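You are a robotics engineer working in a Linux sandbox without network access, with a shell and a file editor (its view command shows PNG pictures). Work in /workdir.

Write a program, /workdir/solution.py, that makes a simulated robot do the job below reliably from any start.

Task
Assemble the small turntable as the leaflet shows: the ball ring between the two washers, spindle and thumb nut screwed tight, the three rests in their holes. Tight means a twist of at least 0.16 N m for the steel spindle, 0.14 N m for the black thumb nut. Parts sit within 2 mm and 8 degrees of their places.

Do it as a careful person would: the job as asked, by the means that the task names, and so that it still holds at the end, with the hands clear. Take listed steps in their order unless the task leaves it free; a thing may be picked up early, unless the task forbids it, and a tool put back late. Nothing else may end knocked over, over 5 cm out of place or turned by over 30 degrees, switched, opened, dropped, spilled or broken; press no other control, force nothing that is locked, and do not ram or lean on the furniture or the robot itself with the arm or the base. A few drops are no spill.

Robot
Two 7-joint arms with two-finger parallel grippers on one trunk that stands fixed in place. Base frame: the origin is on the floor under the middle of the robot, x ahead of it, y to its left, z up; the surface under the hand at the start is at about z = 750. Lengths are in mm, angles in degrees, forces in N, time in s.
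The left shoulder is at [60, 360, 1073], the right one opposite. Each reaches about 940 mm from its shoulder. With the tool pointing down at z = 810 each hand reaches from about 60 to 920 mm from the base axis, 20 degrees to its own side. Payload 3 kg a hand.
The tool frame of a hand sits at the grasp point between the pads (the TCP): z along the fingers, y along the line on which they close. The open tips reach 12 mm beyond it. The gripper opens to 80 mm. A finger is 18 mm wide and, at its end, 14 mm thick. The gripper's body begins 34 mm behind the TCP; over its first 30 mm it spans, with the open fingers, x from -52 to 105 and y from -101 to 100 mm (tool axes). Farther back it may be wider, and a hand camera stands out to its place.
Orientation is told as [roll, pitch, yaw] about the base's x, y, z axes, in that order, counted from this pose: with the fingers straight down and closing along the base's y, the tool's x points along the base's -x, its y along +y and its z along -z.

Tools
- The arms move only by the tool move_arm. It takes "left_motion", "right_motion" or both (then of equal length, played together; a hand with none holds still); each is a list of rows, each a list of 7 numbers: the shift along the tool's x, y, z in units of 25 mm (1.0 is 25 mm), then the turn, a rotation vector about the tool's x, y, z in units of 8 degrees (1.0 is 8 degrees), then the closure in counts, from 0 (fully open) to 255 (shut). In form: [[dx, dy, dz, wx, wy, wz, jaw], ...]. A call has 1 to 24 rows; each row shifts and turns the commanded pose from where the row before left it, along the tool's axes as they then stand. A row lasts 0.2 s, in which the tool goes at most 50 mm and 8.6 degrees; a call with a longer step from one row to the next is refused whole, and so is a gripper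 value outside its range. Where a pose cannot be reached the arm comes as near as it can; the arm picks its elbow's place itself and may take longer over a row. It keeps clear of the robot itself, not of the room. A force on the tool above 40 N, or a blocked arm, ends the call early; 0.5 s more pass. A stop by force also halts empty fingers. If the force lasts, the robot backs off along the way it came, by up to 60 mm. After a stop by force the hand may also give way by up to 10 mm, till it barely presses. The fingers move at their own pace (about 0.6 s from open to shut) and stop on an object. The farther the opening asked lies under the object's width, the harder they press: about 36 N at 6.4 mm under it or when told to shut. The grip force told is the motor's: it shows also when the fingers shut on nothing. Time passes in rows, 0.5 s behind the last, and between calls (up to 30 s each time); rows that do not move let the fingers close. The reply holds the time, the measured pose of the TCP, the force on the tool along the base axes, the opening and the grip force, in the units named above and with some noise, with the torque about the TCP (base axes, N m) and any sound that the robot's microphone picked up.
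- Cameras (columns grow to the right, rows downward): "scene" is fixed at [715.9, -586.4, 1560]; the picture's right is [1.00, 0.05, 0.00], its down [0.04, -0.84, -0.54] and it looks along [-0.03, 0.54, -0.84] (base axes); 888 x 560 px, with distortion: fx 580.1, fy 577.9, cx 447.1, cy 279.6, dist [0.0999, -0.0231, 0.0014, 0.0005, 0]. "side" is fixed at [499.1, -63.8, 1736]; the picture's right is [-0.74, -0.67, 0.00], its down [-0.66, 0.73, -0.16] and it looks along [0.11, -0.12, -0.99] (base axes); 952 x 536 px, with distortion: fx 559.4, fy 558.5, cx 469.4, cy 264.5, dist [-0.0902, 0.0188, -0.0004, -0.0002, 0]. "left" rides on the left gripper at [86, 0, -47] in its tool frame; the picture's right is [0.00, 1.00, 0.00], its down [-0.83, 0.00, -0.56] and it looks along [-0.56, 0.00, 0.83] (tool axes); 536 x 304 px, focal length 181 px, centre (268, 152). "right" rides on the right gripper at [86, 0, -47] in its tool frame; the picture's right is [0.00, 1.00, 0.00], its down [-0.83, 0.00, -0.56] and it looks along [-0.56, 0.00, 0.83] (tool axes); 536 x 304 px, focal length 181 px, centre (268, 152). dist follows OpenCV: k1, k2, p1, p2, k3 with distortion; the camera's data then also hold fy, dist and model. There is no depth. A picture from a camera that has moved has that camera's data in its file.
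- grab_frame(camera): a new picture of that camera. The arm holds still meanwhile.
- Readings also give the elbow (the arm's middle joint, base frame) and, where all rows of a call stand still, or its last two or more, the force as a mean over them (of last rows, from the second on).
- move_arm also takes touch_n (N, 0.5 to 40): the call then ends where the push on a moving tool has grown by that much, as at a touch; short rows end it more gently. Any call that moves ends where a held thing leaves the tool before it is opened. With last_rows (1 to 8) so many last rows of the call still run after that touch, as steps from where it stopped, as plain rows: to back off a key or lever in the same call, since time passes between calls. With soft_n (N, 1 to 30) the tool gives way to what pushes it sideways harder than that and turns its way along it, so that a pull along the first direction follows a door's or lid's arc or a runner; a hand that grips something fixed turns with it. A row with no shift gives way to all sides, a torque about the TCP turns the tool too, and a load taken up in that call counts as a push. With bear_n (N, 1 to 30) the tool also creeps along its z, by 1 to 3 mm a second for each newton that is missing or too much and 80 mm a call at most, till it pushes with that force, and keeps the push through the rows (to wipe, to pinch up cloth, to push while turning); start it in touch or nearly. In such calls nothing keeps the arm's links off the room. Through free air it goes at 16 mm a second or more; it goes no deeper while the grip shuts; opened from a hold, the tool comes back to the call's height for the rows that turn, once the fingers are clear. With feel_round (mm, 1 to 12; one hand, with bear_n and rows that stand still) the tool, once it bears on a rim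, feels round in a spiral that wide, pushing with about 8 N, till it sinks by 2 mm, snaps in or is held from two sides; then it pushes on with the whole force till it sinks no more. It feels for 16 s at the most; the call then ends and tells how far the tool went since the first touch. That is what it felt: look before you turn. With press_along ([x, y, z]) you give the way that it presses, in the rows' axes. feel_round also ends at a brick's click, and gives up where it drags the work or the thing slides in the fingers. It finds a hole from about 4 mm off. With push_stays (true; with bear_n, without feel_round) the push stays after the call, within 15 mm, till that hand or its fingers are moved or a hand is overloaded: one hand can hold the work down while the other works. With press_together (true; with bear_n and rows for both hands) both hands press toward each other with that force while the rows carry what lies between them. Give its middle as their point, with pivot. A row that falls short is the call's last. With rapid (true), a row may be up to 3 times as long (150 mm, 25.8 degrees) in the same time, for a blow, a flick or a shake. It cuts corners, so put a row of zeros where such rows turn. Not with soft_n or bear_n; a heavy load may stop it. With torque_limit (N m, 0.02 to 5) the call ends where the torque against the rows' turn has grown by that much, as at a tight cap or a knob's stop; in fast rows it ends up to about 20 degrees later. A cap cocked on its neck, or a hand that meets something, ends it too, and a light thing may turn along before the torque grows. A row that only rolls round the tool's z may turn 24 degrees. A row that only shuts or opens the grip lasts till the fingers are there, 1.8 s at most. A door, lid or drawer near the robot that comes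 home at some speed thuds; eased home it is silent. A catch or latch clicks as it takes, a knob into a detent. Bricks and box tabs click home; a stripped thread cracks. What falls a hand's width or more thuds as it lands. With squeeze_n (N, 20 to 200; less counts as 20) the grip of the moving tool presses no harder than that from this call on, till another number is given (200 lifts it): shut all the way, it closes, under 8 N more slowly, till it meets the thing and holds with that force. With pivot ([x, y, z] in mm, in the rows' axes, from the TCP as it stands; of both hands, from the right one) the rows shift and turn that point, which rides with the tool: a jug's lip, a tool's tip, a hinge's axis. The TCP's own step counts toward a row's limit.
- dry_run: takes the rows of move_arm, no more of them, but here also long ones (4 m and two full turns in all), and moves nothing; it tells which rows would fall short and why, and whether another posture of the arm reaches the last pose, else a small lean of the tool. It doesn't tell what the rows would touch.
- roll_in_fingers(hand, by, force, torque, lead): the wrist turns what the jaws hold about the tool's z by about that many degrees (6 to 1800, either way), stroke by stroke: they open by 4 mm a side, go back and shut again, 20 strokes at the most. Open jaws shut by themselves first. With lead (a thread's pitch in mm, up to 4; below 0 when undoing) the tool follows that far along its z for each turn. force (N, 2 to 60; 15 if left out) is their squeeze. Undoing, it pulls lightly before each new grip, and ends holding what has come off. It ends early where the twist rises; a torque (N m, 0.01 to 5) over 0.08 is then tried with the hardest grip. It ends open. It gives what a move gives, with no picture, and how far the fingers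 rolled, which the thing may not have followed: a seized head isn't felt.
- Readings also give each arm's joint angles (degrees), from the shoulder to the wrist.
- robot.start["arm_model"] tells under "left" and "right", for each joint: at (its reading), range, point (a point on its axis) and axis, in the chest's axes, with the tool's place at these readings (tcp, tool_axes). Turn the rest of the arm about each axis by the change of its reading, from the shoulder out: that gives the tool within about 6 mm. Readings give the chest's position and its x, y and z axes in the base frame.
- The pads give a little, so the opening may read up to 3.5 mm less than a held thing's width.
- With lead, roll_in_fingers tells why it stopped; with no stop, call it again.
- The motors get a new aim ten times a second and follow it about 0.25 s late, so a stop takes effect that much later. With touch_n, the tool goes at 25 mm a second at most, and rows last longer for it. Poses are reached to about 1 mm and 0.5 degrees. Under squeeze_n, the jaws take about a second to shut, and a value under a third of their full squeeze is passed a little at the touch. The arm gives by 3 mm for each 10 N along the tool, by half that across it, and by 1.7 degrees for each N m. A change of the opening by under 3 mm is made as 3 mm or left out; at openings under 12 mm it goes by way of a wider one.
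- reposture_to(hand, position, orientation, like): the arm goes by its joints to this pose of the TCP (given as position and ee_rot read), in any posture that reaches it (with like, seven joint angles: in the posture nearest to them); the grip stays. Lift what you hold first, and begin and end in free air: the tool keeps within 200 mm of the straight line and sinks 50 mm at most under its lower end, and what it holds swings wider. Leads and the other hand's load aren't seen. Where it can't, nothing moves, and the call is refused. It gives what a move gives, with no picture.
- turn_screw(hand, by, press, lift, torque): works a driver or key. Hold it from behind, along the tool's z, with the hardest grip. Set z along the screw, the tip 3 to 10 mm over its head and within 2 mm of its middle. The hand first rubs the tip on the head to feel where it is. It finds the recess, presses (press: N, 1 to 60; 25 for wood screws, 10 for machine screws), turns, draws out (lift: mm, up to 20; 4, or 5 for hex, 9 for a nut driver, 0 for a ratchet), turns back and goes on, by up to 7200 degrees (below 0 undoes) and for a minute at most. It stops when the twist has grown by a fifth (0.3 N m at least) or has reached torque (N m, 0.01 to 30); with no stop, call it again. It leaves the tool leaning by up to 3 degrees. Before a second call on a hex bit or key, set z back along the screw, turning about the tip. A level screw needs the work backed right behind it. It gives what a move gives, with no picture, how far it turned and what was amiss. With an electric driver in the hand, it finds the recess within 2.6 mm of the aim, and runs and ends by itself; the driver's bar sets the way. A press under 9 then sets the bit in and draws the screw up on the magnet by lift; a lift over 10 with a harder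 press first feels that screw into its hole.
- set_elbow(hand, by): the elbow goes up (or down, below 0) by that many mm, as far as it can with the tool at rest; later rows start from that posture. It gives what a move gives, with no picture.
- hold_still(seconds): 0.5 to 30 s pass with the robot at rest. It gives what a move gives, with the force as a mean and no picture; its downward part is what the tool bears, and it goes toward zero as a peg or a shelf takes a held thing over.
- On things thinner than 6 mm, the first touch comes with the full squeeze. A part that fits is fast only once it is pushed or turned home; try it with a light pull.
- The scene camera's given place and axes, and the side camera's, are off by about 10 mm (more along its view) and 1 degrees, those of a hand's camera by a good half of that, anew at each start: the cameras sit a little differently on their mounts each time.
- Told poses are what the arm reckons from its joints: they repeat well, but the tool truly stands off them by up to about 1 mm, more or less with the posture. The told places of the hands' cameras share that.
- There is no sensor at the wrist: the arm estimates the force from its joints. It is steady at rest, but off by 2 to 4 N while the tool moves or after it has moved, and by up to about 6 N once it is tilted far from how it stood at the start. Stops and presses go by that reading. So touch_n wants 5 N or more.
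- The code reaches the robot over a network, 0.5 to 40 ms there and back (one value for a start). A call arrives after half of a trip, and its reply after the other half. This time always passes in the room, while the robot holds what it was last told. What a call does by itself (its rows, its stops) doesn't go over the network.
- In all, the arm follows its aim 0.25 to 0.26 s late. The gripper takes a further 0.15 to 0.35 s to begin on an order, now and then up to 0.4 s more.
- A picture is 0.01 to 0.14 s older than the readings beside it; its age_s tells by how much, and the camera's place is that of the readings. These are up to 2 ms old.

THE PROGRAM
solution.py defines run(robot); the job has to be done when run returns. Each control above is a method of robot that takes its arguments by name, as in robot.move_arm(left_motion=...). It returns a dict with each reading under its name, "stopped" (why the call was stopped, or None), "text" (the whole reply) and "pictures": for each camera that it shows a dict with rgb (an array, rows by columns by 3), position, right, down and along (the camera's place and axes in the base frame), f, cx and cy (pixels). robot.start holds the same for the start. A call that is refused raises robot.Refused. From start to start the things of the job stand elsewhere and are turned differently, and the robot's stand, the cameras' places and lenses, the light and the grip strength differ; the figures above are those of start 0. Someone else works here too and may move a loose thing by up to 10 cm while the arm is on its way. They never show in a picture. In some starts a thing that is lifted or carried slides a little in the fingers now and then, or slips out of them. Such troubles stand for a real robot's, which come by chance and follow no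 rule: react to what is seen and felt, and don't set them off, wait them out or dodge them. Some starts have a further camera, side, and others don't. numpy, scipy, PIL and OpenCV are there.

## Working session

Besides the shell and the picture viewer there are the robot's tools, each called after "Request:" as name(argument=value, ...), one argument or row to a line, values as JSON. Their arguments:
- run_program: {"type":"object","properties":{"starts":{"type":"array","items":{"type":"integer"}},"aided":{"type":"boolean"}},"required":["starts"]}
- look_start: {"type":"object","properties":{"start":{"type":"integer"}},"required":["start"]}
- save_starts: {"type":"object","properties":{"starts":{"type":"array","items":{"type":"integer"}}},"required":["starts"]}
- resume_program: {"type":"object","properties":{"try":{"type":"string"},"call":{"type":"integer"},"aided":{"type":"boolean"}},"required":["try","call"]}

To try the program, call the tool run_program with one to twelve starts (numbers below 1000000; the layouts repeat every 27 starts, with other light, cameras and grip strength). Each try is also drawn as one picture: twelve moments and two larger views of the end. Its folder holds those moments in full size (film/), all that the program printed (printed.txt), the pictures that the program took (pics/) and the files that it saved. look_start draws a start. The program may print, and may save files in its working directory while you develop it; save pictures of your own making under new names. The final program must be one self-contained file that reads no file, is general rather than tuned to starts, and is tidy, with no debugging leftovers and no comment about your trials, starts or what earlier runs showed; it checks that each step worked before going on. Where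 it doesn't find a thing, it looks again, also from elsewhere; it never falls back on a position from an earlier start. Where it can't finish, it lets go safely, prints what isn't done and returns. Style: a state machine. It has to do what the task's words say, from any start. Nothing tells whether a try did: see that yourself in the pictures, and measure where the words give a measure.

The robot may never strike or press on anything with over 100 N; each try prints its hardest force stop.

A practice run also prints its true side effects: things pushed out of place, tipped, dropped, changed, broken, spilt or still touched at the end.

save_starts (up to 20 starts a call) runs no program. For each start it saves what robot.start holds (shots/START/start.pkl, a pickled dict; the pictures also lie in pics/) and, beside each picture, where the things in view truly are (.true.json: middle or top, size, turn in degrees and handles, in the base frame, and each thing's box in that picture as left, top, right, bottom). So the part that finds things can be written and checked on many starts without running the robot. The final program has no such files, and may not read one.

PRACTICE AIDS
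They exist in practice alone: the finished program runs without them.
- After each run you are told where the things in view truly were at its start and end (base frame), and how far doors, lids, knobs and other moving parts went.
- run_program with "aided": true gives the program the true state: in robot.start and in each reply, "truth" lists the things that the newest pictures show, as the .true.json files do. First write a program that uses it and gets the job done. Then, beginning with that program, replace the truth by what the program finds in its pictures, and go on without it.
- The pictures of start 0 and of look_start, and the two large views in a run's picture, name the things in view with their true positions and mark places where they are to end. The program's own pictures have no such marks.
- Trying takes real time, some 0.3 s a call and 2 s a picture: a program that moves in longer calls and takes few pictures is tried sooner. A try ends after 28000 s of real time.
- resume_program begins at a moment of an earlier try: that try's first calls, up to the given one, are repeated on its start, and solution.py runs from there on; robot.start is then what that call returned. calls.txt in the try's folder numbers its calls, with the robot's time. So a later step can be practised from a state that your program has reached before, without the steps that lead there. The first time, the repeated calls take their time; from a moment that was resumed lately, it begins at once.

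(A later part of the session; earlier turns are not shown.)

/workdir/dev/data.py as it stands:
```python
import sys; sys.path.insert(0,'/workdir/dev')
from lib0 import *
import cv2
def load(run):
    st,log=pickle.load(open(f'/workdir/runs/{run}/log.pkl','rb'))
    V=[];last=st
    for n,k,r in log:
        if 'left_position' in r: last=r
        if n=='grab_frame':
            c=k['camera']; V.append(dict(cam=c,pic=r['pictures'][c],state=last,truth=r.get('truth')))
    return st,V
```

```bash
cd /workdir && cat src/c_vision.py src/d_search.py
```

```text
# --------------------------------------------------------------------------- seeing

LENS_PLACE = np.array([86.0, 0.0, -47.0])
LENS_AXES = np.array([[0, 1, 0], [-0.8264, 0, -0.5631], [-0.5631, 0, 0.8264]]).T

Outline = namedtuple("Outline", "points pixels normals cues share")
Marks = namedtuple("Marks", "points pixels normals")
Sighting = namedtuple("Sighting", "place axis quality")


def box_corners(x, y, z):
    return np.array([(a, b, c) for a in x for b in y for c in z], float)


def frame_about(axis):
    """A rotation that takes the vertical to this axis."""
    side = unit(np.cross([0.0, 1.0, 0.0] if abs(axis[1]) < 0.9 else [1.0, 0.0, 0.0], axis))
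    return np.column_stack([side, np.cross(axis, side), axis])


def sample(image, pixels, interpolation=cv2.INTER_LINEAR):
    pixels = pixels.astype(np.float32)
    return cv2.remap(image, pixels[..., 0], pixels[..., 1], interpolation,
                     borderMode=cv2.BORDER_REPLICATE)


class View:
    """One picture, with the means to project places into it."""

    def __init__(self, picture, tool=None, mount=None):
        rgb = np.asarray(picture["rgb"])
        self.focal = np.array([picture["f"], picture.get("fy", picture["f"])], np.float32)
        self.centre = np.array([picture["cx"] - 0.5, picture["cy"] - 0.5], np.float32)
        if picture.get("dist") is not None:
            matrix = np.diag([*self.focal, 1.0])
            matrix[:2, 2] = self.centre
            rgb = cv2.undistort(rgb, matrix, np.asarray(picture["dist"], float))
        self.rgb = cv2.GaussianBlur(rgb.astype(np.float32), (0, 0), 0.6)
        red, green, blue = np.moveaxis(np.log(self.rgb + 12), 2, 0)
        self.tones = np.dstack([np.log(self.rgb.mean(2) + 12), blue - red, red - green])
        self.clear = cv2.erode((rgb.max(2) > 0).astype(np.uint8), np.ones((3, 3), np.uint8))
        self.clear[:3] = self.clear[-3:] = self.clear[:, :3] = self.clear[:, -3:] = 0
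        self.told = (np.asarray(picture["position"], float),
                     np.column_stack([picture["right"], picture["down"], picture["along"]]))
        self.tool = tool
        self.mount = mount

    @property
    def error(self):
        """How far from its true place this view may put a thing on the table."""
        if self.tool is None:
            return 45.0
        return 10.0 if self.mount.any() else 25.0

    def lens(self, mount=None):
        """The camera's place and axes; a hand's camera is corrected by its mount's error."""
        if self.tool is None:
            return self.told
        mount = self.mount if mount is None else mount
        place, axes = self.tool
        return place + axes @ (LENS_PLACE + mount[:3]), axes @ turn(mount[3:]) @ LENS_AXES

    def project(self, points, mount=None):
        place, axes = self.lens(mount)
        return self.flatten((points - place) @ axes)

    def flatten(self, local):
        return local[..., :2] / np.maximum(local[..., 2:], 1.0) * self.focal + self.centre

    def shows(self, pixels):
        return sample(self.clear, np.clip(pixels, -9, 4000), cv2.INTER_NEAREST) > 0

    def cover(self, points):
        """Rule out the part of the picture behind a convex body."""
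        hull = cv2.convexHull(np.clip(self.project(points), -4000, 4000).astype(np.int32))
        cv2.fillConvexPoly(self.clear, hull, 0)
        cv2.polylines(self.clear, [hull], True, 0, 3)

    def cover_fingers(self, opening):
        place, axes = self.tool
        for side in (-1, 1):
            tip = box_corners((-10, 10), side * (opening / 2 + np.array([0, 15])), (-10, 12))
            root = box_corners((-12, 12), side * (opening / 2 + np.array([2, 28])), (-40, -16))
            self.cover(place + np.vstack([tip, root]) @ axes.T)

    def cover_shape(self, shape, place, axis=UP):
        rim = np.array([heading(angle) for angle in range(0, 360, 15)])
        for solid in shape.solids:
            ends = [rim * (solid.radius + 1) + z * UP for z in (solid.bottom, solid.top)]
            self.cover(place + np.vstack(ends) @ frame_about(axis).T)

    def contrast(self, pixels, normals, cues, gap):
        """How well the picture shows each edge point's cue: 1 at best."""
        inside = sample(self.tones, pixels - gap * normals)
        outside = sample(self.tones, pixels + gap * normals)
        step = inside - outside
        result = np.einsum("...i,...i", step, cues)
        free, line = ~cues.any(-1), cues[..., 0] == LINE[0]
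        if free.any():
            result = np.where(free, 2.5 * np.sqrt(np.einsum("...i,...i", step, step)), result)
        if line.any():
            dip = np.minimum(inside[..., 0], outside[..., 0]) - sample(self.tones, pixels)[..., 0]
            result = np.where(line, 9 * dip, result)
        return np.clip(result, -0.5, 1.0)


def outline(shape, view, place, axis=UP, spacing=2.0, most=72):
    """Points on the shape's edges that the shape itself does not hide from this view."""
    frame = frame_about(axis)
    eye = (view.lens()[0] - place) @ frame
    pixel = np.linalg.norm(eye) / view.focal[0]
    pieces = []
    for circle in shape.circles:
        count = int(np.clip(2 * np.pi * circle.radius / (pixel * spacing), 8, most))
        angles = np.arange(count) * 2 * np.pi / count
        out = np.column_stack([np.cos(angles), np.sin(angles), np.zeros(count)])
        points = out * circle.radius + circle.z * UP
        facing = np.sum(unit(eye - points) * out, 1)
        keep = {"all": facing < 2, "far": facing < 0, "near": facing > 0.1}[circle.arc]
        pieces.append(np.hstack([points, np.cross(UP, out), out, [circle.cue] * count])[keep])
    for wall in shape.walls:
        distance = np.hypot(eye[0], eye[1])
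        if distance < 2 * wall.radius:
            continue
        length = (wall.top - wall.bottom) * distance / np.linalg.norm(eye)
        heights = np.linspace(wall.bottom, wall.top, int(np.clip(length / pixel / spacing, 2, 24)))
        for side in (-1, 1):
            out = heading(np.degrees(np.arctan2(eye[1], eye[0])
                                     + side * np.arccos(wall.radius / distance)))
            pieces.append(np.array([[*(out * wall.radius + z * UP), *UP, *out, *wall.cue]
                                    for z in heights]))
    points, along, out, cues = np.hsplit(np.vstack(pieces), 4)
    rays = points[:, None] + unit(eye - points)[:, None] * np.arange(1.5, 90, 1.5)[:, None]
    radius, z = np.hypot(rays[..., 0], rays[..., 1]), rays[..., 2]
    seen = np.ones(len(points), bool)
    for solid in shape.solids:
        bore = solid.bore + 0.8 if solid.bore else -1
        seen &= ~((radius > bore) & (radius < solid.radius - 0.8)
                  & (z > solid.bottom + 0.8) & (z < solid.top - 0.8)).any(1)
    points, along, out = (v[seen] @ frame.T for v in (points, along, out))
    pixels = view.project(place + points)
    normals = unit(view.project(place + points + 0.2 * along) - pixels)[:, ::-1] * [1, -1]
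    outward = np.sum((view.project(place + points + 0.2 * out) - pixels) * normals, 1)
    share = float(view.shows(pixels[None]).mean()) if len(pixels) else 0.0
    return Outline(points, pixels, normals * np.where(outward < 0, -1, 1)[:, None],
                   cues[seen].astype(np.float32), share)


def match(shape, view, place, shifts, axis=UP, step=1.0, most=40, least_share=0.4):
    """The shape's match with the picture at each shift from a place; NaN where out of sight."""
    lens, axes = view.lens()
    depth = (place - lens) @ axes[:, 2]
    edge = outline(shape, view, place, axis, 2.5, most)
    if depth < 30 or not len(edge.points):
        return np.full(len(shifts), np.nan)
    local = ((place + edge.points - lens) @ axes).astype(np.float32)
    pixels = view.flatten(local[None] + (shifts @ axes).astype(np.float32)[:, None])
    gap = np.float32(max(1.4, 0.8 * step * view.focal[0] / depth))
    shown = view.shows(pixels)
    total = np.sum(view.contrast(pixels, edge.normals.astype(np.float32), edge.cues, gap) * shown, 1)
    count = shown.sum(1)
    score = total / np.maximum(count, 0.7 * len(local))
    return np.where(count >= least_share * len(local), score, np.nan)


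def square_grid(reach, step):
    line = np.arange(-round(reach / step), round(reach / step) + 1) * float(step)
    x, y = np.meshgrid(line, line, indexing="ij")
    return np.column_stack([x.ravel(), y.ravel(), np.zeros(x.size)])


def match_map(shape, view, corner, cells, step, axis=UP, tile=25):
    """The match of a shape over a grid of cells that begins at a corner."""
    scores = np.full((cells[0] + tile, cells[1] + tile), np.nan, np.float32)
    shifts = square_grid(tile // 2 * step, step)
    for i in range(0, cells[0], tile):
        for j in range(0, cells[1], tile):
            middle = corner + np.array([i + tile // 2, j + tile // 2, 0]) * step
            if view.shows(view.project(middle + shifts[None, ::12])).any():
                found = match(shape, view, middle, shifts, axis, step, most=24)
                scores[i:i + tile, j:j + tile] = found.reshape(tile, tile)
    return scores[:cells[0], :cells[1]]


def peaks(scores, window, count):
    """The indices of the highest local maxima, the best first."""
    scores = np.nan_to_num(scores, nan=-1.0)
    found = np.argwhere((scores == maximum_filter(scores, window)) & (scores > 0))
    return sorted(map(tuple, found), key=lambda index: -scores[index])[:count]


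def mark_edges(shape, view, place, axis, reach):
    """Find each outline point's edge within so many pixels; also tell how many were sought."""
    edge = outline(shape, view, place, axis)
    if not edge.share:
        return Marks(np.zeros((0, 3)), np.zeros((0, 2)), np.zeros((0, 2))), 0
    shown = view.shows(edge.pixels[None])[0]
    points, pixels, normals, cues = (values[shown] for values in edge[:4])
    offsets = np.arange(-reach - 1.25, reach + 1.26, 0.25)
    track = pixels[:, None] + normals[:, None] * offsets[:, None]
    colours = sample(view.rgb, track, cv2.INTER_CUBIC)
    grey = colours.mean(2)
    slope = np.linalg.norm(colours[:, 6:-2] - colours[:, 2:-6], axis=2)
    dip = grey[:, 8:] + grey[:, :-8] - 2 * grey[:, 4:-4]
    strength = np.where(cues[:, :1] == LINE[0], dip, slope)
    agrees = view.contrast(track[:, 4:-4], normals[:, None], cues[:, None], 1.5) > 0.2
    before, here, after = strength[:, :-2], strength[:, 1:-1], strength[:, 2:]
    offsets = offsets[5:-5]
    merit = here * ((here >= before) & (here > after) & agrees[:, 1:-1])
    merit *= 1 - 0.5 * (offsets / reach) ** 2
    rows, best = np.arange(len(points)), merit.argmax(1)
    before, here, after = before[rows, best], here[rows, best], after[rows, best]
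    shift = offsets[best] + 0.125 * (before - after) / np.minimum(before - 2 * here + after, -1e-6)
    good = merit[rows, best] > 3
    return Marks(points[good], (pixels + normals * shift[:, None])[good], normals[good]), len(rows)


def misses(view, marks, points, mount=None):
    """By how many pixels these points miss their marked edges."""
    return np.sum((view.project(points, mount) - marks.pixels) * marks.normals, 1)


def solve(residuals, start, prior, spread, scale):
    """Robust least squares, with a prior value and spread for each unknown."""
    values = np.array(start, float)
    pull = np.diag(1 / np.asarray(spread, float) ** 2)
    for _ in range(4):
        miss = residuals(values)
        slopes = np.column_stack([(residuals(values + 0.01 * e) - miss) / 0.01
                                  for e in np.eye(len(values))])
        weighted = slopes.T / (1 + (miss / scale) ** 2) ** 2
        values -= np.linalg.solve(weighted @ slopes + pull, weighted @ miss + pull @ (values - prior))
    return values


def fit(shape, view, place, axis=UP, shift=(20, 20, 0), tilt=0.0, along=np.eye(3)):
    """Refine a shape's pose. shift gives the spread allowed along each of the axes `along`,
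    tilt the spread of its turn about their x and y."""
    spread = np.maximum([*shift, *np.broadcast_to(tilt, 2)], 1e-3)
    values = np.zeros(5)

    def pose(v):
        return place + along @ v[:3], turn(along[:, :2] @ v[3:])

    for reach in (3.0, 2.0, 1.5):
        origin, turned = pose(values)
        marks, sought = mark_edges(shape, view, origin, turned @ axis, reach)
        if len(marks.points) < 8:
            return Sighting(origin, turned @ axis, 0.0)
        body = marks.points @ turned

        def residuals(v):
            middle, rotation = pose(v)
            return misses(view, marks, middle + body @ rotation.T)

        values = solve(residuals, values, 0, spread, reach / 2)
    origin, turned = pose(values)
    return Sighting(origin, turned @ axis, float(np.sum(abs(residuals(values)) < 0.7) / sought))


def find(shape, view, near, reach, step=1.0, least_share=0.4, **freedom):
    """The best sighting of an upright shape within reach of a place, and its match."""
    shifts = square_grid(reach, step)
    scores = match(shape, view, near, shifts, step=step, least_share=least_share)
    if np.isnan(scores).all():
        return Sighting(near, UP, 0.0), 0.0
    best = np.nanargmax(scores)
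    sighting = fit(shape, view, near + shifts[best], **freedom)
    score = match(shape, view, sighting.place, np.zeros((1, 3)), sighting.axis,
                  least_share=least_share)
    return sighting, float(np.nan_to_num(score[0]))


def calibrate(mount, shape, views, places):
    """Fit a hand camera's mount error, in place, to views of one thing that stood still.

    Returns the thing's place and the worst view's share of edge points that agree."""
    height = places[0][2]
    values = np.array([*mount, *np.mean(places, 0)[:2]])
    prior = np.array([0.0] * 6 + [*values[6:]])
    for reach, scale in ((3.0, 30.0), (3.0, 3.0), (3.0, 1.5), (2.0, 1.0), (1.5, 0.7)):
        marked = [mark_edges(shape, view, place, UP, reach) for view, place in zip(views, places)]

        def each_view(v):
            return [misses(view, marks, at_height(v[6:], height) + marks.points, v[:6])
                    for view, (marks, _) in zip(views, marked)]

        values = solve(lambda v: np.concatenate(each_view(v)), values, prior,
                       [2.0] * 3 + [0.25] * 3 + [100.0] * 2, scale)
        mount[:] = values[:6]
        places = [at_height(values[6:], height)] * len(views)
    shares = [np.sum(abs(miss) < 0.8) / max(sought, 1)
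              for miss, (_, sought) in zip(each_view(values), marked)]
    return places[0], float(min(shares))


# --------------------------------------------------------------------------- searching the table

Area = namedtuple("Area", "corner cells")
CELL = 3.0
WORKSPACE = Area(np.array([150.0, -900.0, 0.0]), (300, 550))


def area_round(place, reach):
    return Area(at_height(place, 0) - [reach, reach, 0], (int(2 * reach / CELL),) * 2)


def chart(shape, view, area, z, axis=UP):
    """The match of a shape in each cell of an area."""
    return np.nan_to_num(match_map(shape, view, at_height(area.corner, z), area.cells, CELL, axis))


def cell_place(area, index, z):
    return at_height(area.corner + CELL * np.array([*index, 0]), z)


def agree(votes):
    """Rank (view, place, score) votes by their support from all views, the best first.

    Of the votes for one thing, that of the most exact view comes first."""
    ranked = []
    for view, place, score in votes:
        support = {}
        for other, where, weight in votes:
            if apart(place, where) < max(view.error, other.error):
                support[other] = max(support.get(other, 0), weight ** 2)
        if score ** 2 > 0.3 * max(support.values()):
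            ranked.append((sum(support.values()) * (1 + 1 / view.error + score / 50), place))
    return sorted(ranked, key=lambda entry: -entry[0])


def search(shape, views, area, z, taken=()):
    """Likely places of an upright shape, away from the (place, radius) spots that are taken."""
    votes = []
    for view in views:
        scores = chart(shape, view, area, z)
        found = [(view, cell_place(area, index, z), float(scores[index]))
                 for index in peaks(scores, 9, 40)]
        votes += [vote for vote in found
                  if all(apart(vote[1], place) > radius for place, radius in taken)][:6]
    return agree(votes)


def holder_places(middle, yaw):
    return [at_height(middle + turn(yaw * UP) @ [x, y, 0], TABLE_Z + z) for _, x, y, z in HOLDER]


def search_holder(views, area):
    """The holder's middle and turn, from the pattern of the parts on it; None if not seen."""
    votes, yaws = [], {}
    for view in views:
        charts = {kind: np.pad(maximum_filter(chart(SHAPES[kind], view, area, TABLE_Z + z), 3), 40)
                  for kind, z in {(kind, z) for kind, _, _, z in HOLDER}}
        best = (0.0,)
        for yaw in range(0, 360, 3):
            total = 0
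            for (kind, *_), place in zip(HOLDER, holder_places(np.zeros(3), yaw)):
                i, j = 40 + np.round(place[:2] / CELL).astype(int)
                total = total + charts[kind][i:i + area.cells[0], j:j + area.cells[1]]
            index = np.unravel_index(total.argmax(), total.shape)
            best = max(best, (float(total[index]) / len(HOLDER), index, yaw))
        if best[0] > 0.4:
            votes.append((view, cell_place(area, best[1], TABLE_Z), best[0]))
            yaws[tuple(votes[-1][1])] = best[2]
    for _, middle in agree(votes):
        return middle, yaws[tuple(middle)]
    return None
```

```bash
cd /workdir && cat src/e_hand.py src/f_plan.py
```

```text
# --------------------------------------------------------------------------- moving a hand

# A pose of the tool: its yaw about the vertical, and its lean about the line on which the
# fingers close. With a lean above zero the fingers point forward, away from the camera.
Pose = namedtuple("Pose", "place yaw lean")

TOOL_DOWN = np.diag([-1.0, 1.0, -1.0])
FULL_OPENING = 80.0
ROW_SHIFT, ROW_TURN, MOST_ROWS = 25.0, 8.0, 24
WRIST_BEHIND, WRIST_ASIDE, WRIST_REACH = 207.0, 88.0, 706.0


class Blocked(Exception):
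    """A move through what should be free air did not arrive."""


class Dropped(Exception):
    """The held part has left the fingers."""


def tool_axes(yaw, lean):
    return turn(yaw * UP) @ turn([0, -lean, 0]) @ TOOL_DOWN


def raised(pose, by):
    return pose._replace(place=pose.place + by * UP)


def nearest_angle(angle, to):
    return to + (angle - to + 180) % 360 - 180


class Hand:
    """One arm with its gripper and camera. Both hands share one dict of the newest readings."""

    def __init__(self, robot, side, readings):
        self.robot, self.side, self.readings = robot, side, readings
        self.sense = 1 if side == "right" else -1
        self.shoulder = (np.array(readings["chest position"])
                         + robot.start["arm_model"][side]["point"][0])
        self.mount = np.zeros(6)
        self.jaw = 255 * (1 - min(self.width, FULL_OPENING) / FULL_OPENING)

    @property
    def place(self):
        return np.array(self.readings[f"{self.side}_position"], float)

    @property
    def axes(self):
        angles = self.readings[f"{self.side}_ee_rot"]
        return Rotation.from_euler("xyz", angles, degrees=True).as_matrix() @ TOOL_DOWN

    @property
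    def width(self):
        return float(self.readings[f"{self.side}_gripper_width"])

    @property
    def pose(self):
        """The present pose; the last joint tells how far round the yaw has gone."""
        axes = self.axes
        yaw = bearing(axes[:, 1]) - 90
        wound = self.azimuth(self.place) - self.sense * self.readings[f"{self.side}_joint angles"][6]
        lean = np.degrees(np.arctan2(axes[:, 2] @ heading(yaw), -axes[2, 2]))
        return Pose(self.place, nearest_angle(yaw, wound), lean)

    def azimuth(self, place):
        return bearing(place - self.shoulder)

    def within_turn(self, pose):
        """The same pose with its yaw counted as the last joint has to go; None past its ends."""
        middle = self.azimuth(pose.place) + 45 * self.sense
        yaw = nearest_angle(pose.yaw, middle)
        return pose._replace(yaw=yaw) if abs(yaw - middle) <= 150 else None

    def spare_reach(self, pose):
        along = tool_axes(pose.yaw, pose.lean)[:, 2]
        flange = pose.place - WRIST_BEHIND * along - self.shoulder
        wrist = flange - WRIST_ASIDE * unit(flange - (flange @ along) * along)
        return WRIST_REACH - float(np.linalg.norm(wrist))

    def drawn_in(self, pose):
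        """The pose, moved toward the shoulder till it is within reach."""
        while self.spare_reach(pose) < 0:
            pose = pose._replace(place=pose.place - 5 * heading(self.azimuth(pose.place)))
        return pose

    def command(self, name, **arguments):
        reply = getattr(self.robot, name)(**arguments)
        self.readings.update(reply)
        return reply

    def play(self, rows, **options):
        """Run rows of shift and turn; tell whether all of them ran."""
        rows = [[*map(float, row), self.jaw] for row in rows]
        for first in range(0, len(rows), MOST_ROWS):
            motion = {f"{self.side}_motion": rows[first:first + MOST_ROWS]}
            stopped = self.command("move_arm", **motion, **options)["stopped"]
            if stopped and "left the tool" in stopped:
                raise Dropped
            if stopped:
                return False
        return True

    def rows_to(self, goal, shares):
        start, place, axes, rows = self.pose, self.place, self.axes, []
        for share in shares:
            step = Pose(*(a + share * (b - a) for a, b in zip(start, goal)))
            next_axes = tool_axes(step.yaw, step.lean)
            swing = Rotation.from_matrix(axes.T @ next_axes).as_rotvec(degrees=True)
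            rows.append([*((step.place - place) @ axes / ROW_SHIFT), *(swing / ROW_TURN)])
            place, axes = step.place, next_axes
        return rows

    def move(self, goal, stride=45.0):
        """Go straight to a pose, easing in and out, and come to rest."""
        start = self.pose
        swing = np.hypot(goal.yaw - start.yaw, goal.lean - start.lean)
        count = 1 + int(1.3 * max(np.linalg.norm(goal.place - start.place) / stride, swing / 7.5))
        even = np.arange(1, count + 1) / count
        shares = even - 0.25 * np.sin(2 * np.pi * even) / (2 * np.pi)
        arrived = self.play(self.rows_to(goal, shares) + [[0] * 6] * 2)
        if not arrived or np.linalg.norm(self.place - goal.place) > 15:
            raise Blocked(f"the {self.side} hand did not get to {np.round(goal.place)}")

    def centre_on(self, place, within):
        """Trim the TCP's place. The joints stick in very short moves, so each try is a detour."""
        detour = np.array([2.0, 2.0, 2.0])
        for count in range(1, 9):
            if apart(self.place, place) <= within:
                break
            back = at_height(place - self.place, 0) / min(count, 3) - detour
            self.play([[*(shift @ self.axes / ROW_SHIFT), 0, 0, 0]
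                       for shift in (detour, back, 0 * UP, 0 * UP)])

    def feel_to(self, goal, force, stride=5.0):
        """Go toward a pose till the tool meets so much force; tell by how much it stays above."""
        count = 1 + int(np.linalg.norm(goal.place - self.place) / stride)
        self.play(self.rows_to(goal, np.arange(1, count + 1) / count), touch_n=force)
        return float(self.place[2] - goal.place[2])

    def feel_down(self, z, force, stride=5.0):
        """Go straight down till the tool meets so much force; tell by how much it stays above z."""
        depth = self.place[2] - z
        count = 1 + int(abs(depth) / stride)
        self.play([[*(-depth / count * self.axes[2] / ROW_SHIFT), 0, 0, 0]] * count, touch_n=force)
        return float(self.place[2] - z)

    def rise_to(self, z, stride=45.0):
        if z > self.place[2] + 1:
            self.move(raised(self.pose, z - self.place[2]), stride)

    def set_opening(self, opening):
        self.jaw = float(255 * (1 - opening / FULL_OPENING))
        self.play([[0] * 6])

    def view_of(self, picture):
        view = View(picture, (self.place, self.axes), self.mount)
        view.cover_fingers(self.width)
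        return view

    def look(self):
        return self.view_of(self.robot.grab_frame(camera=self.side)["pictures"][self.side])


# --------------------------------------------------------------------------- choosing poses

PALM = (((-34, 34), (-102, 102), (-130, -35)), ((30, 108), (-27, 27), (-130, -38)),
        ((-53, -30), (-45, 45), (-130, -34)))
LEAST_GAP, AMPLE_GAP = 1.5, 15.0


def hand_boxes(openings):
    """The palm, the camera and what the fingers sweep between two openings, as boxes in the
    tool's axes: box, axis, low and high end."""
    boxes = list(PALM)
    for side in (-1, 1):
        for half, thick, z in ((9, 14, (-10, 12)), (11, 27, (-35, -10))):
            boxes.append(((-half, half), sorted(side * (np.array(openings) / 2 + [0, thick])), z))
    return np.array(boxes, float)


def surface(shape, place, axis=UP, spacing=6.0):
    """Points on a shape's walls and top faces."""
    rings = []
    for solid in shape.solids:
        heights = np.linspace(solid.bottom, solid.top, 2 + int((solid.top - solid.bottom) / spacing))
        circles = [(solid.radius, z) for z in heights]
        circles += [(r, solid.top) for r in np.arange(solid.radius - spacing, solid.bore, -spacing)]
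        for radius, z in circles:
            angles = np.linspace(0, 2 * np.pi, 8 + int(2 * np.pi * radius / spacing), endpoint=False)
            rings.append(np.column_stack([radius * np.cos(angles), radius * np.sin(angles),
                                          np.full(len(angles), z)]))
    return place + np.vstack(rings) @ frame_about(axis).T


def gaps(pose, openings, points):
    """How far each of the hand's boxes stays from these points and from the table."""
    axes, boxes = tool_axes(pose.yaw, pose.lean), hand_boxes(openings)
    local = (points - pose.place) @ axes
    outside = np.maximum(boxes[:, None, :, 0] - local, local - boxes[:, None, :, 1])
    nearest = np.linalg.norm(np.maximum(outside, 0), axis=2).min(1, initial=np.inf)
    lowest = (boxes * axes[2][:, None]).min(2).sum(1)
    return np.minimum(nearest, pose.place[2] + lowest - TABLE_Z)


def hang(pose):
    """How far the hand's lowest point lies under the TCP."""
    upward = tool_axes(pose.yaw, pose.lean)[2]
    return -float((hand_boxes((0, FULL_OPENING)) * upward[:, None]).min(2).sum(1).min())


def poses_round(spot, offset, turns, openings, points, most_lift):
    """Poses that bring an offset in the tool's axes to a spot, each with its cost in crowding.

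    A pose that does not clear the points is lifted a little, or else left out."""
    points = points[np.linalg.norm(points - spot, axis=1) < 200]
    found = []
    for yaw, lean in turns:
        pose = Pose(spot - tool_axes(yaw, lean) @ offset, yaw, lean)
        for lift in np.arange(0, most_lift + 0.1, 1.0):
            room = gaps(raised(pose, lift), openings, points)
            if room.min() >= LEAST_GAP:
                crowding = np.sum(np.maximum(1 - room / AMPLE_GAP, 0) ** 2)
                found.append((raised(pose, lift), 10 * crowding + lift))
                break
    return found


def easiest(hand, rated_poses):
    """The pose that this hand takes most easily, and its cost; (None, inf) if it takes none."""
    best = (None, np.inf)
    for pose, cost in rated_poses:
        pose = hand.within_turn(pose)
        if pose is None:
            continue
        spare = min(hand.spare_reach(pose), hand.spare_reach(raised(pose, 100)))
        cost += abs(pose.yaw - hand.azimuth(pose.place)) / 60 + max(0.0, 15 - spare) / 5
        if spare >= 0 and cost < best[1]:
            best = (pose, cost)
    return best
```

```bash
cd /workdir && cat src/g_job.py; cat dev/build.py dev/tap.py dev/env.py
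```

```text
# --------------------------------------------------------------------------- the job

# A step: the heights over the table of the part's lower end, where it first meets its
# counterpart and where it ends.
Step = namedtuple("Step", "kind mouth seat")
STEPS = (Step("spindle", 34, 25), Step("washer", 84, 46), Step("ring", 84, 50),
         Step("washer", 84, 56), Step("head", 84, 60), Step("nut", 93.5, 83.5),
         Step("rest", 69, 60), Step("rest", 69, 60), Step("rest", 69, 60))

# A grip: the part's width, the height on it that the pads take, and how far beyond the TCP.
Grip = namedtuple("Grip", "width height depth")
GRIPS = {"spindle": Grip(20, 41, 0), "washer": Grip(40, 2, 4), "ring": Grip(40, 3, 3),
         "head": Grip(42, 17, 6), "nut": Grip(28, 7, 7), "rest": Grip(16, 25, 0)}
PLAY = 16.0

PITCH = {"spindle": 1.5, "nut": 1.25}
TORQUE = {"spindle": 0.26, "nut": 0.23}
HOLE_CIRCLE = 50.0
YAWS = range(0, 360, 15)
LEANS = (0, 8, -8, 15, -15, 22, -22, 30, -30)


class State(Enum):
    SURVEY = auto()
    PLAN = auto()
    CALIBRATE = auto()
    APPROACH = auto()
    SEARCH = auto()
    GRASP = auto()
    ALIGN = auto()
    SEAT = auto()
    SCREW = auto()
    INSPECT = auto()
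    FINISH = auto()
    GIVE_UP = auto()
    END = auto()


@dataclass(eq=False)
class Part:
    """A loose part: the middle of its lower end and its axis."""

    kind: str
    place: np.ndarray
    axis: np.ndarray = field(default_factory=UP.copy)


Held = namedtuple("Held", "offset axis")


class Job:
    def __init__(self, robot):
        self.robot = robot
        readings = dict(robot.start)
        self.hands = [Hand(robot, side, readings) for side in ("right", "left")]
        self.hand = None
        self.foot = None
        self.holder = None
        self.loose = []
        self.done = 0
        self.part = None
        self.pick = None
        self.held = None
        self.goal = None
        self.head_turn = 0.0
        self.filled = []
        self.hole = None
        self.visits = Counter()
        self.trouble = ""

    def run(self, state=State.SURVEY):
        handlers = {State.SURVEY: self.survey, State.PLAN: self.plan,
                    State.CALIBRATE: self.calibrate, State.APPROACH: self.approach,
                    State.SEARCH: self.search, State.GRASP: self.grasp, State.ALIGN: self.align,
                    State.SEAT: self.seat, State.SCREW: self.screw, State.INSPECT: self.inspect,
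                    State.FINISH: self.finish, State.GIVE_UP: self.give_up}
        while state is not State.END:
            self.visits[self.done, state] += 1
            if self.visits[self.done, state] > 4:
                state = self.fail(f"{state.name.lower()} was tried too often")
            dev_state(self, state)  # DEV
            try:
                state = handlers[state]()
            except Dropped:
                dev_note("DROPPED", self.hand.place)  # DEV
                self.held = None
                self.part.place = at_height(self.hand.place, self.part.place[2])
                self.hand.set_opening(FULL_OPENING)
                state = State.SEARCH

    def fail(self, trouble):
        self.trouble = trouble
        return State.GIVE_UP

    # ---- what is known

    @property
    def step(self):
        return STEPS[self.done]

    def stack(self, count=None):
        """The shape of the foot with the parts that are on it, but for the rests."""
        steps = [step for step in STEPS[:self.done if count is None else count] if step.kind != "rest"]
        headed = any(step.kind == "head" for step in steps)
        shape = FOOT.hidden() if headed else FOOT
        for step in steps:
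            part = SHAPES[step.kind].on_any_ground() if step.kind == "head" else SHAPES[step.kind].hidden()
            shape += part.raised(step.seat)
        return shape

    def hole_place(self, hole, turned=None):
        angle = (self.head_turn if turned is None else turned) + 120 * hole
        return self.foot + HOLE_CIRCLE * heading(angle) + STEPS[-1].seat * UP

    def target(self):
        """Where the lower end of this step's part is to end."""
        if self.step.kind == "rest":
            return self.hole_place(self.hole)
        return self.foot + self.step.seat * UP

    def obstacles(self, without=None):
        points = [surface(self.stack(), self.foot)]
        points += [surface(REST, self.hole_place(hole)) for hole in self.filled]
        points += [surface(SHAPES[part.kind], part.place, part.axis)
                   for part in self.loose if part is not without]
        if self.holder:
            middle, yaw = self.holder
            top = square_grid(108, 6)
            top = top[abs(top[:, 0]) <= 68] + HOLDER_TOP * UP
            points.append(middle + top @ turn(yaw * UP).T)
        return np.vstack(points)

    # ---- moves

    def engage(self, hand):
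        """Make this the working hand, and park the other one."""
        if hand is self.hand:
            return
        self.hand = hand
        self.park(next(other for other in self.hands if other is not hand))

    def park(self, hand):
        home = hand.shoulder + [390, -60 * hand.sense, 0]
        hand.rise_to(1000)
        hand.move(Pose(at_height(home, 1070), 0, 0))

    def travel(self, goal):
        """Go to a pose over everything that stands on the table."""
        hand = self.hand
        start = hand.pose
        below = max(hang(start), hang(goal))
        if self.held:
            below = max(below, np.linalg.norm(self.held.offset))
        clear = max(self.obstacles()[:, 2].max(), TABLE_Z + 75) + below + 18
        hand.rise_to(clear)
        hand.move(raised(goal, max(clear - goal.place[2], 0)))
        if clear > goal.place[2] or np.linalg.norm(hand.place - goal.place) > 2:
            hand.move(goal)

    def view_from(self, spot, swing, back, aside, z):
        """Look at a spot from so far back and aside, with the hand swung round by so much."""
        hand = self.hand
        yaw = hand.azimuth(spot) + swing * hand.sense
        place = at_height(spot, z) - back * heading(yaw) + aside * heading(yaw + 90)
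        self.travel(hand.drawn_in(Pose(place, yaw, 0)))
        return hand.look()

    def see_stack(self, view, reach=20, count=None):
        sighting, score = find(self.stack(count), view, self.foot, reach, 1.5, least_share=0.2)
        dev_note("stack", sighting.place - self.foot, sighting.quality, score)  # DEV
        if sighting.quality < 0.5 or score < 0.4:
            return False
        self.foot = sighting.place
        return True

    def see_holes(self, view):
        """Find how the head is turned, by its open holes and by the rests in the others."""
        angles = np.arange(0, 360, 2)
        here = np.zeros((1, 3))
        places = [self.hole_place(0, self.head_turn + angle) for angle in angles]
        empty = np.nan_to_num([match(HOLE, view, p, here)[0] for p in places], nan=0.3)
        taken = np.nan_to_num([match(REST, view, p, here)[0] for p in places], nan=0.3) if self.filled else empty
        total = sum(np.roll(taken if hole in self.filled else empty, -60 * hole) for hole in range(3))
        best = angles[np.argmax(total + 0.1 * np.cos(np.radians(angles)))]
        dev_note("holes", best, total.max(), np.sort(total)[-30])  # DEV
        self.head_turn += best

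    # ---- states

    def survey(self):
        pictures = self.robot.start["pictures"]
        views = [hand.view_of(pictures[hand.side]) for hand in self.hands]
        views += [View(pictures[name]) for name in ("scene", "side") if name in pictures]
        self.foot = search(FOOT, views, WORKSPACE, TABLE_Z)[0][1]
        self.engage(min(self.hands, key=lambda hand: apart(hand.shoulder, self.foot) - 100 * hand.sense))
        self.calibrate()
        views += [self.view_from(self.foot, swing, 170, 0, 1000) for swing in (-30, 30)]
        area = area_round(self.foot, 450)
        self.holder = search_holder(views, area)
        self.loose = [Part(kind, place) for (kind, *_), place in zip(HOLDER, holder_places(*self.holder))]
        for kind, shape in (("head", HEAD_FROM_AFAR), ("nut", NUT)):
            taken = [(self.foot, 75)] + [(part.place, SHAPES[part.kind].radius + 12) for part in self.loose]
            self.loose.append(Part(kind, search(shape, views, area, TABLE_Z, taken)[0][1]))
        return State.PLAN

    def calibrate(self):
        shape, views, places = self.stack(), [], []
        z = max(shape.height, 75) + TABLE_Z + 45
        for swing, aside in ((-70, 40), (10, -50), (90, 50), (170, -30)):
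            view = self.view_from(self.foot, swing, 35, aside, z)
            sighting, score = find(shape, view, places[-1] if places else self.foot, 50, 2)
            dev_note("cal", sighting.place, sighting.quality, score)  # DEV
            views.append(view)
            places.append(sighting.place)
        self.foot, share = calibrate(self.hand.mount, shape, views, places)
        dev_note("mount", self.hand.mount, self.foot, share)  # DEV
        return State.PLAN

    def place_poses(self, offset, lean, yaws=YAWS):
        """Rated poses that hold a part with this offset at its target."""
        step, width = self.step, GRIPS[self.step.kind].width
        spot = self.target() + (step.mouth - step.seat if step.kind in PITCH else 0) * UP
        return poses_round(spot, offset, [(yaw, lean) for yaw in yaws], (width - 2, width + PLAY),
                           self.obstacles(self.part), 14 if step.kind in ("washer", "ring") else 0)

    def plan(self):
        if self.done == len(STEPS):
            return State.FINISH
        kind = self.step.kind
        grip = GRIPS[kind]
        self.part = part = next(part for part in self.loose if part.kind == kind)
        if kind == "rest":
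            free = [hole for hole in range(3) if hole not in self.filled]
            self.hole = max(free, key=lambda hole: apart(self.hole_place(hole), self.hands[0].shoulder))
        points, options = self.obstacles(), []
        for lean in LEANS:
            picks = poses_round(part.place + grip.height * part.axis, grip.depth * UP,
                                [(yaw, lean) for yaw in YAWS], [grip.width + PLAY] * 2, points, 5)
            offset = grip.depth * UP - grip.height * tool_axes(0, lean)[2]
            places = self.place_poses(offset, lean)
            for hand in self.hands:
                pick, cost = easiest(hand, picks)
                cost += easiest(hand, places)[1] + abs(lean) / 2 + 4 * (hand is not self.hand)
                options.append((cost, hand, pick))
            if min(option[0] for option in options) < abs(lean) / 2:
                break
        cost, hand, self.pick = min(options, key=lambda option: option[0])
        dev_note("plan", hand.side, self.pick, cost)  # DEV
        if cost == np.inf:
            return self.fail(f"no hand can take the {kind} to its place")
        self.engage(hand)
        return State.APPROACH if hand.mount.any() else State.CALIBRATE

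    def approach(self):
        part, hand = self.part, self.hand
        self.travel(raised(self.pick, 50))
        hand.set_opening(GRIPS[part.kind].width + PLAY)
        sighting, score = find(SHAPES[part.kind], hand.look(), part.place, 20)
        shift = sighting.place - part.place
        dev_note("part", shift, sighting.quality, score)  # DEV
        if sighting.quality < 0.5 or score < 0.45:
            return State.SEARCH
        part.place = sighting.place
        self.pick = self.pick._replace(place=self.pick.place + shift)
        return State.GRASP if np.linalg.norm(shift) < 8 else State.PLAN

    def search(self):
        part = self.part
        views = [self.view_from(part.place, swing, 80, 0, 960) for swing in (-40, 40)]
        taken = [(self.foot, 70)] + [(other.place, SHAPES[other.kind].radius + 5)
                                     for other in self.loose if other is not part]
        shape = HEAD_FROM_AFAR if part.kind == "head" else SHAPES[part.kind]
        found = search(shape, views, area_round(part.place, 150), part.place[2], taken)
        dev_note("search", found[:4])  # DEV
        if not found or found[0][0] < 0.6:
            return self.fail(f"the {part.kind} is not to be found")
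        part.place = found[0][1]
        return State.PLAN

    def grasp(self):
        part, hand, grip = self.part, self.hand, GRIPS[self.part.kind]
        hand.move(raised(self.pick, 25))
        hand.centre_on(self.pick.place, 0.6)
        short = hand.feel_down(self.pick.place[2], 8)
        if short > 2:
            return State.APPROACH
        hand.set_opening(0)
        dev_note("grasp", short, hand.place - self.pick.place, hand.width)  # DEV
        if not -4 < hand.width - grip.width < 2:
            hand.set_opening(grip.width + PLAY)
            return State.APPROACH
        self.held = Held((part.place - hand.place) @ hand.axes * [1, 0, 1], unit(part.axis @ hand.axes * [1, 0, 1]))
        self.see_held(hand.look())  # DEV
        hand.move(raised(hand.pose, 15), stride=6)
        return State.ALIGN

    def see_held(self, view):
        hand, shape = self.hand, IN_THE_AIR[self.part.kind]
        place, axis = hand.place + hand.axes @ self.held.offset, hand.axes @ self.held.axis
        drops = np.arange(-3, 20, 0.5)
        scores = match(shape, view, place, -drops[:, None] * UP, axis, least_share=0)
        slide = drops[np.argmax(scores + 0.1 * (abs(drops) < 1))]
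        start = place - slide * UP
        slid = fit(shape, view, start, axis, (0, 0, 5))
        free = fit(shape, view, start, axis, (5, 0.5, 5), (0.5, 5), hand.axes)
        dev_note("held", slid.place[2] - place[2], slid.quality, scores.max(), scores[abs(drops - slide) > 2.5].max(), "free", (free.place - slid.place) @ hand.axes, np.degrees((free.axis - axis) @ hand.axes), free.quality)  # DEV
        if abs(slid.place[2] - place[2]) > 1.5:
            self.held = self.held._replace(offset=(slid.place - hand.place) @ hand.axes)
        view.cover_shape(shape, slid.place, axis)

    def align(self):
        hand, step = self.hand, self.step
        lean = np.degrees(np.arctan2(-self.held.axis[0], -self.held.axis[2]))
        pose, _ = easiest(hand, self.place_poses(self.held.offset, lean))
        if pose is None:
            return self.fail(f"the {step.kind} cannot be brought to its place")
        axes = tool_axes(pose.yaw, lean)
        hover = pose._replace(place=at_height(self.target(), TABLE_Z + step.mouth + 35) - axes @ self.held.offset)
        if step.kind == "head":
            hover = hand.drawn_in(hover._replace(place=hover.place + 60 * UP + 70 * heading(hover.yaw)))
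        self.travel(hover)
        if hand.width < GRIPS[step.kind].width - 5:
            return self.fail("dropped")
        view = hand.look()
        self.see_held(view)
        for hole in self.filled:
            view.cover_shape(REST, self.hole_place(hole))
        if not self.see_stack(view):
            return self.fail("stack lost")
        if step.kind == "rest":
            self.see_holes(view)
            sighting = fit(HOLE, view, self.target())
            dev_note("hole", sighting.place - self.target(), sighting.quality, apart(sighting.place, self.foot))  # DEV
            self.head_turn = bearing(sighting.place - self.foot) - 120 * self.hole
            self.foot = self.foot + sighting.place - self.target()
        self.goal, _ = easiest(hand, self.place_poses(self.held.offset, lean, [pose.yaw]))
        return State.SEAT if self.goal else State.ALIGN

    def seat(self):
        hand, step = self.hand, self.step
        lowest = self.goal.place[2] + tool_axes(*self.goal[1:])[2] @ self.held.offset
        entry = raised(self.goal, TABLE_Z + step.mouth - lowest)
        hand.move(raised(entry, 24))
        if hand.feel_to(raised(entry, 3), 8) < 2:
            hand.centre_on(entry.place, 0.3)
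        dev_note("entry", hand.place - entry.place)  # DEV
        beyond = 0 if step.kind in ("washer", "ring") else 3
        short = hand.feel_down(self.goal.place[2] - beyond, 12 if step.kind in ("head", "rest") else 7, 2) - beyond
        dev_note("seat", short, hand.place - self.goal.place, hand.readings[f"{hand.side}_force"], str(hand.readings["stopped"])[:20], [l for l in hand.readings["text"].split("\n") if "sound" in l])  # DEV
        if short > 2 and step.kind in ("head", "rest"):
            return State.ALIGN
        if step.kind not in PITCH or abs(self.goal.lean) > 3:
            hand.set_opening(GRIPS[step.kind].width + PLAY)
        self.held = None
        if short > 10 and step.kind in ("washer", "ring"):
            hand.rise_to(TABLE_Z + step.mouth + 30)
            hand.set_opening(26)
            hand.move(Pose(at_height(self.foot, hand.place[2]), hand.pose.yaw, 0))
            dev_note("press", hand.feel_down(TABLE_Z + step.seat + 22, 10, 3))
        return State.SCREW if step.kind in PITCH else State.INSPECT

    def screw(self):
        hand, kind = self.hand, self.step.kind
        grip = GRIPS[kind]
        if hand.jaw < 255:
            spot = self.foot + (self.step.mouth + grip.height) * UP
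            poses = poses_round(spot, grip.depth * UP, [(yaw, 0) for yaw in YAWS], [grip.width + PLAY] * 2, self.obstacles(self.part), 2)
            pose, _ = easiest(hand, poses)
            self.travel(raised(pose, 40))
            hand.look()
            hand.move(raised(pose, 25))
            hand.centre_on(pose.place, 0.4)
            hand.feel_down(pose.place[2], 8)
        for _ in range(5):
            text = hand.command("roll_in_fingers", hand=hand.side, by=1800, force=15, torque=TORQUE[kind], lead=PITCH[kind])["text"]
            dev_roll(self, text)  # DEV
            if "twist" in text or "too hard" in text:
                break
        hand.set_opening(grip.width + PLAY)
        return State.INSPECT

    def inspect(self):
        step = self.step
        self.hand.rise_to(TABLE_Z + 100 + 20, 20)
        view = self.view_from(self.foot, 0, 40, 0, TABLE_Z + 135)
        count = self.done + 1
        self.see_stack(view, count=count)
        if step.kind in ("head", "nut", "rest"):
            if step.kind == "rest":
                self.filled.append(self.hole)
            self.see_holes(view)
        shape = SHAPES[step.kind].on_any_ground() + self.stack().hidden().raised(-step.seat)
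        sighting = fit(shape, view, self.target(), shift=(1, 1, 5), tilt=5)
        dev_note("inspect", sighting.place - self.target(), np.degrees(sighting.axis[:2]), sighting.quality)  # DEV
        self.loose.remove(self.part)
        self.done += 1
        return State.PLAN

    def finish(self):
        self.park(self.hand)
        print("The turntable is assembled.")
        return State.END

    def give_up(self):
        print(f"Not finished: {self.trouble}. Still to fit:", ", ".join(step.kind for step in STEPS[self.done:]))
        return State.END


def run(robot):
    Job(robot).run()
import sys,glob
s='\n\n\n'.join(open(f).read().strip('\n') for f in sorted(glob.glob('/workdir/src/[a-z]_*.py')))+'\n'
if 'final' in sys.argv: s=''.join(l for l in s.splitlines(True) if not l.rstrip().endswith('# DEV'))
else: s+=open('/workdir/dev/tap.py').read()
if 'resume' in sys.argv:
    import pickle,base64
    run=glob.glob(f'/workdir/runs/{sys.argv[2]}*')[0];n=int(sys.argv[3]);st,b=pickle.load(open(run+'/snaps.pkl','rb'))[n]
    s+=f"SNAP = ({st!r}, {base64.b64encode(b)!r}); BASE = {n}\n"
    if len(sys.argv)>4: s+=open(sys.argv[4]).read()
    print(run,st)
compile(s,'solution.py','exec'); open('/workdir/solution.py','w').write(s); print(len(s.splitlines()),'lines')


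import pickle, traceback, time as _time
np.set_printoptions(precision=2, suppress=True, linewidth=200)
class Tap:
    def __init__(s, robot):
        s.r = robot; s.start = robot.start; s.Refused = robot.Refused; s.log = []; s.truth = robot.start.get('truth')
    def __getattr__(s, name):
        def f(**k):
            r = getattr(s.r, name)(**k)
            if r.get('truth'): s.truth = r['truth']
            s.log.append((name, k, r)); return r
        return f
SNAP = None; BASE = 0; TAP = None; OUT = []
def _fmt(a):
    if isinstance(a, (float, np.floating)): return f'{a:.2f}'
    if isinstance(a, (tuple, list)): return '(' + ' '.join(map(_fmt, a)) + ')'
    return str(a)
def dev_note(*a): OUT.append('    ' + ' '.join(map(_fmt, a)))
def dev_truth(kinds):
    return ' '.join(f"{t['name'].split()[-1]}{[int(v) for v in t['centre']]}t{t.get('tilt')}" for t in (TAP.truth or []) if t['name'].split()[-1] in kinds)
import io, base64
SNAPS = {}
class _P(pickle.Pickler):
    def persistent_id(s, o):
        if o is TAP: return 'robot'
        if isinstance(o, type) and globals().get(o.__name__) is o and o.__module__ == Job.__module__: return o.__name__
        if isinstance(o, dict) and 'left_position' in o: return 'readings'
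class _U(pickle.Unpickler):
    def persistent_load(s, k): return TAP if k == 'robot' else s.readings if k == 'readings' else globals()[k]
def dev_state(job, state):
    b = io.BytesIO(); _P(b).dump(job); SNAPS.setdefault(len(TAP.log) + BASE, (state.name, b.getvalue()))
    k = STEPS[job.done].kind if job.done < 9 else '-'
    OUT.append(f"#{len(TAP.log) + BASE} t{job.hands[0].readings['clock']:.0f} {job.done} {k} {state.name} " + (dev_truth([k, 'foot']) if state.name in ('PLAN', 'GRASP', 'SEAT', 'SEARCH', 'GIVE_UP') else ''))
def dev_roll(job, text):
    dev_note('roll', job.hand.place, job.hand.pose.yaw, [l for l in text.split('\n') if 'roll' in l or 'stop' in l or 'sound' in l or 'hear' in l])
_run = run
def run(robot):
    global TAP
    TAP = Tap(robot); OUT.clear()
    try:
        if SNAP:
            u = _U(io.BytesIO(base64.b64decode(SNAP[1]))); u.readings = dict(robot.start); job = u.load()
            job.visits.clear(); globals().get('experiment', lambda job: job.run(State[SNAP[0]]))(job)
        else: _run(TAP)
    except Exception: OUT.append(traceback.format_exc()); print(OUT[-1][-600:])
    finally:
        if type(robot).__name__ != 'Replay':
            open('notes.txt', 'w').write('\n'.join(OUT) + '\n')
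            pickle.dump(SNAPS, open('snaps.pkl', 'wb'))
            pickle.dump((robot.start, TAP.log), open('log.pkl', 'wb'))
import sys,pickle,time,glob; sys.path.insert(0,'/workdir/dev')
for f in sorted(glob.glob('/workdir/src/[a-z]_*.py')): exec(compile(open(f).read(),f,'exec'))
from truth import truth
from data import load
from lib0 import rot_of
np.set_printoptions(precision=2,suppress=True,linewidth=200)
def hand_view(v,mount):
    s=v['state'];h=v['cam']
    w=View(v['pic'],(np.array(s[h+'_position']),rot_of(s[h+'_ee_rot'])),mount); w.cover_fingers(s[h+'_gripper_width']); return w
def start_views(s):
    d=pickle.load(open(f'/workdir/shots/{s}/start.pkl','rb'));o={}
    for c,p in d['pictures'].items():
        if c in('left','right'):
            v=View(p,(np.array(d[c+'_position']),rot_of(d[c+'_ee_rot'])),np.zeros(6)); v.cover_fingers(80)
        else: v=View(p)
        o[c]=v
    return o
import json
def json_view(path,mount,width):
    j=json.load(open(path.replace('.png','.json')));j['rgb']=cv2.imread(path)[...,::-1].copy()
    R=np.c_[j['right'],j['down'],j['along']]@LENS_AXES.T;R=Rotation.from_matrix(R).as_matrix()
    v=View(j,(np.array(j['position'])-R@LENS_PLACE,R),mount);v.cover_fingers(width);return v
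def draw(view,items,scale=4,box=None):
    im=cv2.resize(np.clip(view.rgb,0,255).astype(np.uint8)[...,::-1],None,fx=scale,fy=scale,interpolation=cv2.INTER_CUBIC)
    m=cv2.resize(view.clear,None,fx=scale,fy=scale,interpolation=cv2.INTER_NEAREST); im[m==0]=im[m==0]*.75
    for shape,place,axis,col in items:
        for p in outline(shape,view,place,axis).pixels: cv2.circle(im,tuple(np.round((p+.5)*scale-.5).astype(int)),1,col,-1)
    if box: im=im[box[1]*scale:box[3]*scale,box[0]*scale:box[2]*scale]
    return im
def tile(ims,cols,out='/workdir/view/a.png'):
    h=max(i.shape[0] for i in ims);w=max(i.shape[1] for i in ims);W=np.zeros((h*((len(ims)+cols-1)//cols),w*cols,3),np.uint8)
    for k,i in enumerate(ims): W[k//cols*h:k//cols*h+i.shape[0],k%cols*w:k%cols*w+i.shape[1]]=i
    cv2.imwrite(out,W)
def run_log(n):
    run=glob.glob(f'/workdir/runs/{n}*')[0];st,log=pickle.load(open(run+'/log.pkl','rb'));last=st;out={}
    for i,(name,k,r) in enumerate(log):
        if 'left_position' in r: last=r
        if name=='grab_frame': c=k['camera'];out[i]=dict(cam=c,pic=r['pictures'][c],state=last,truth=r.get('truth'))
    return st,out
```

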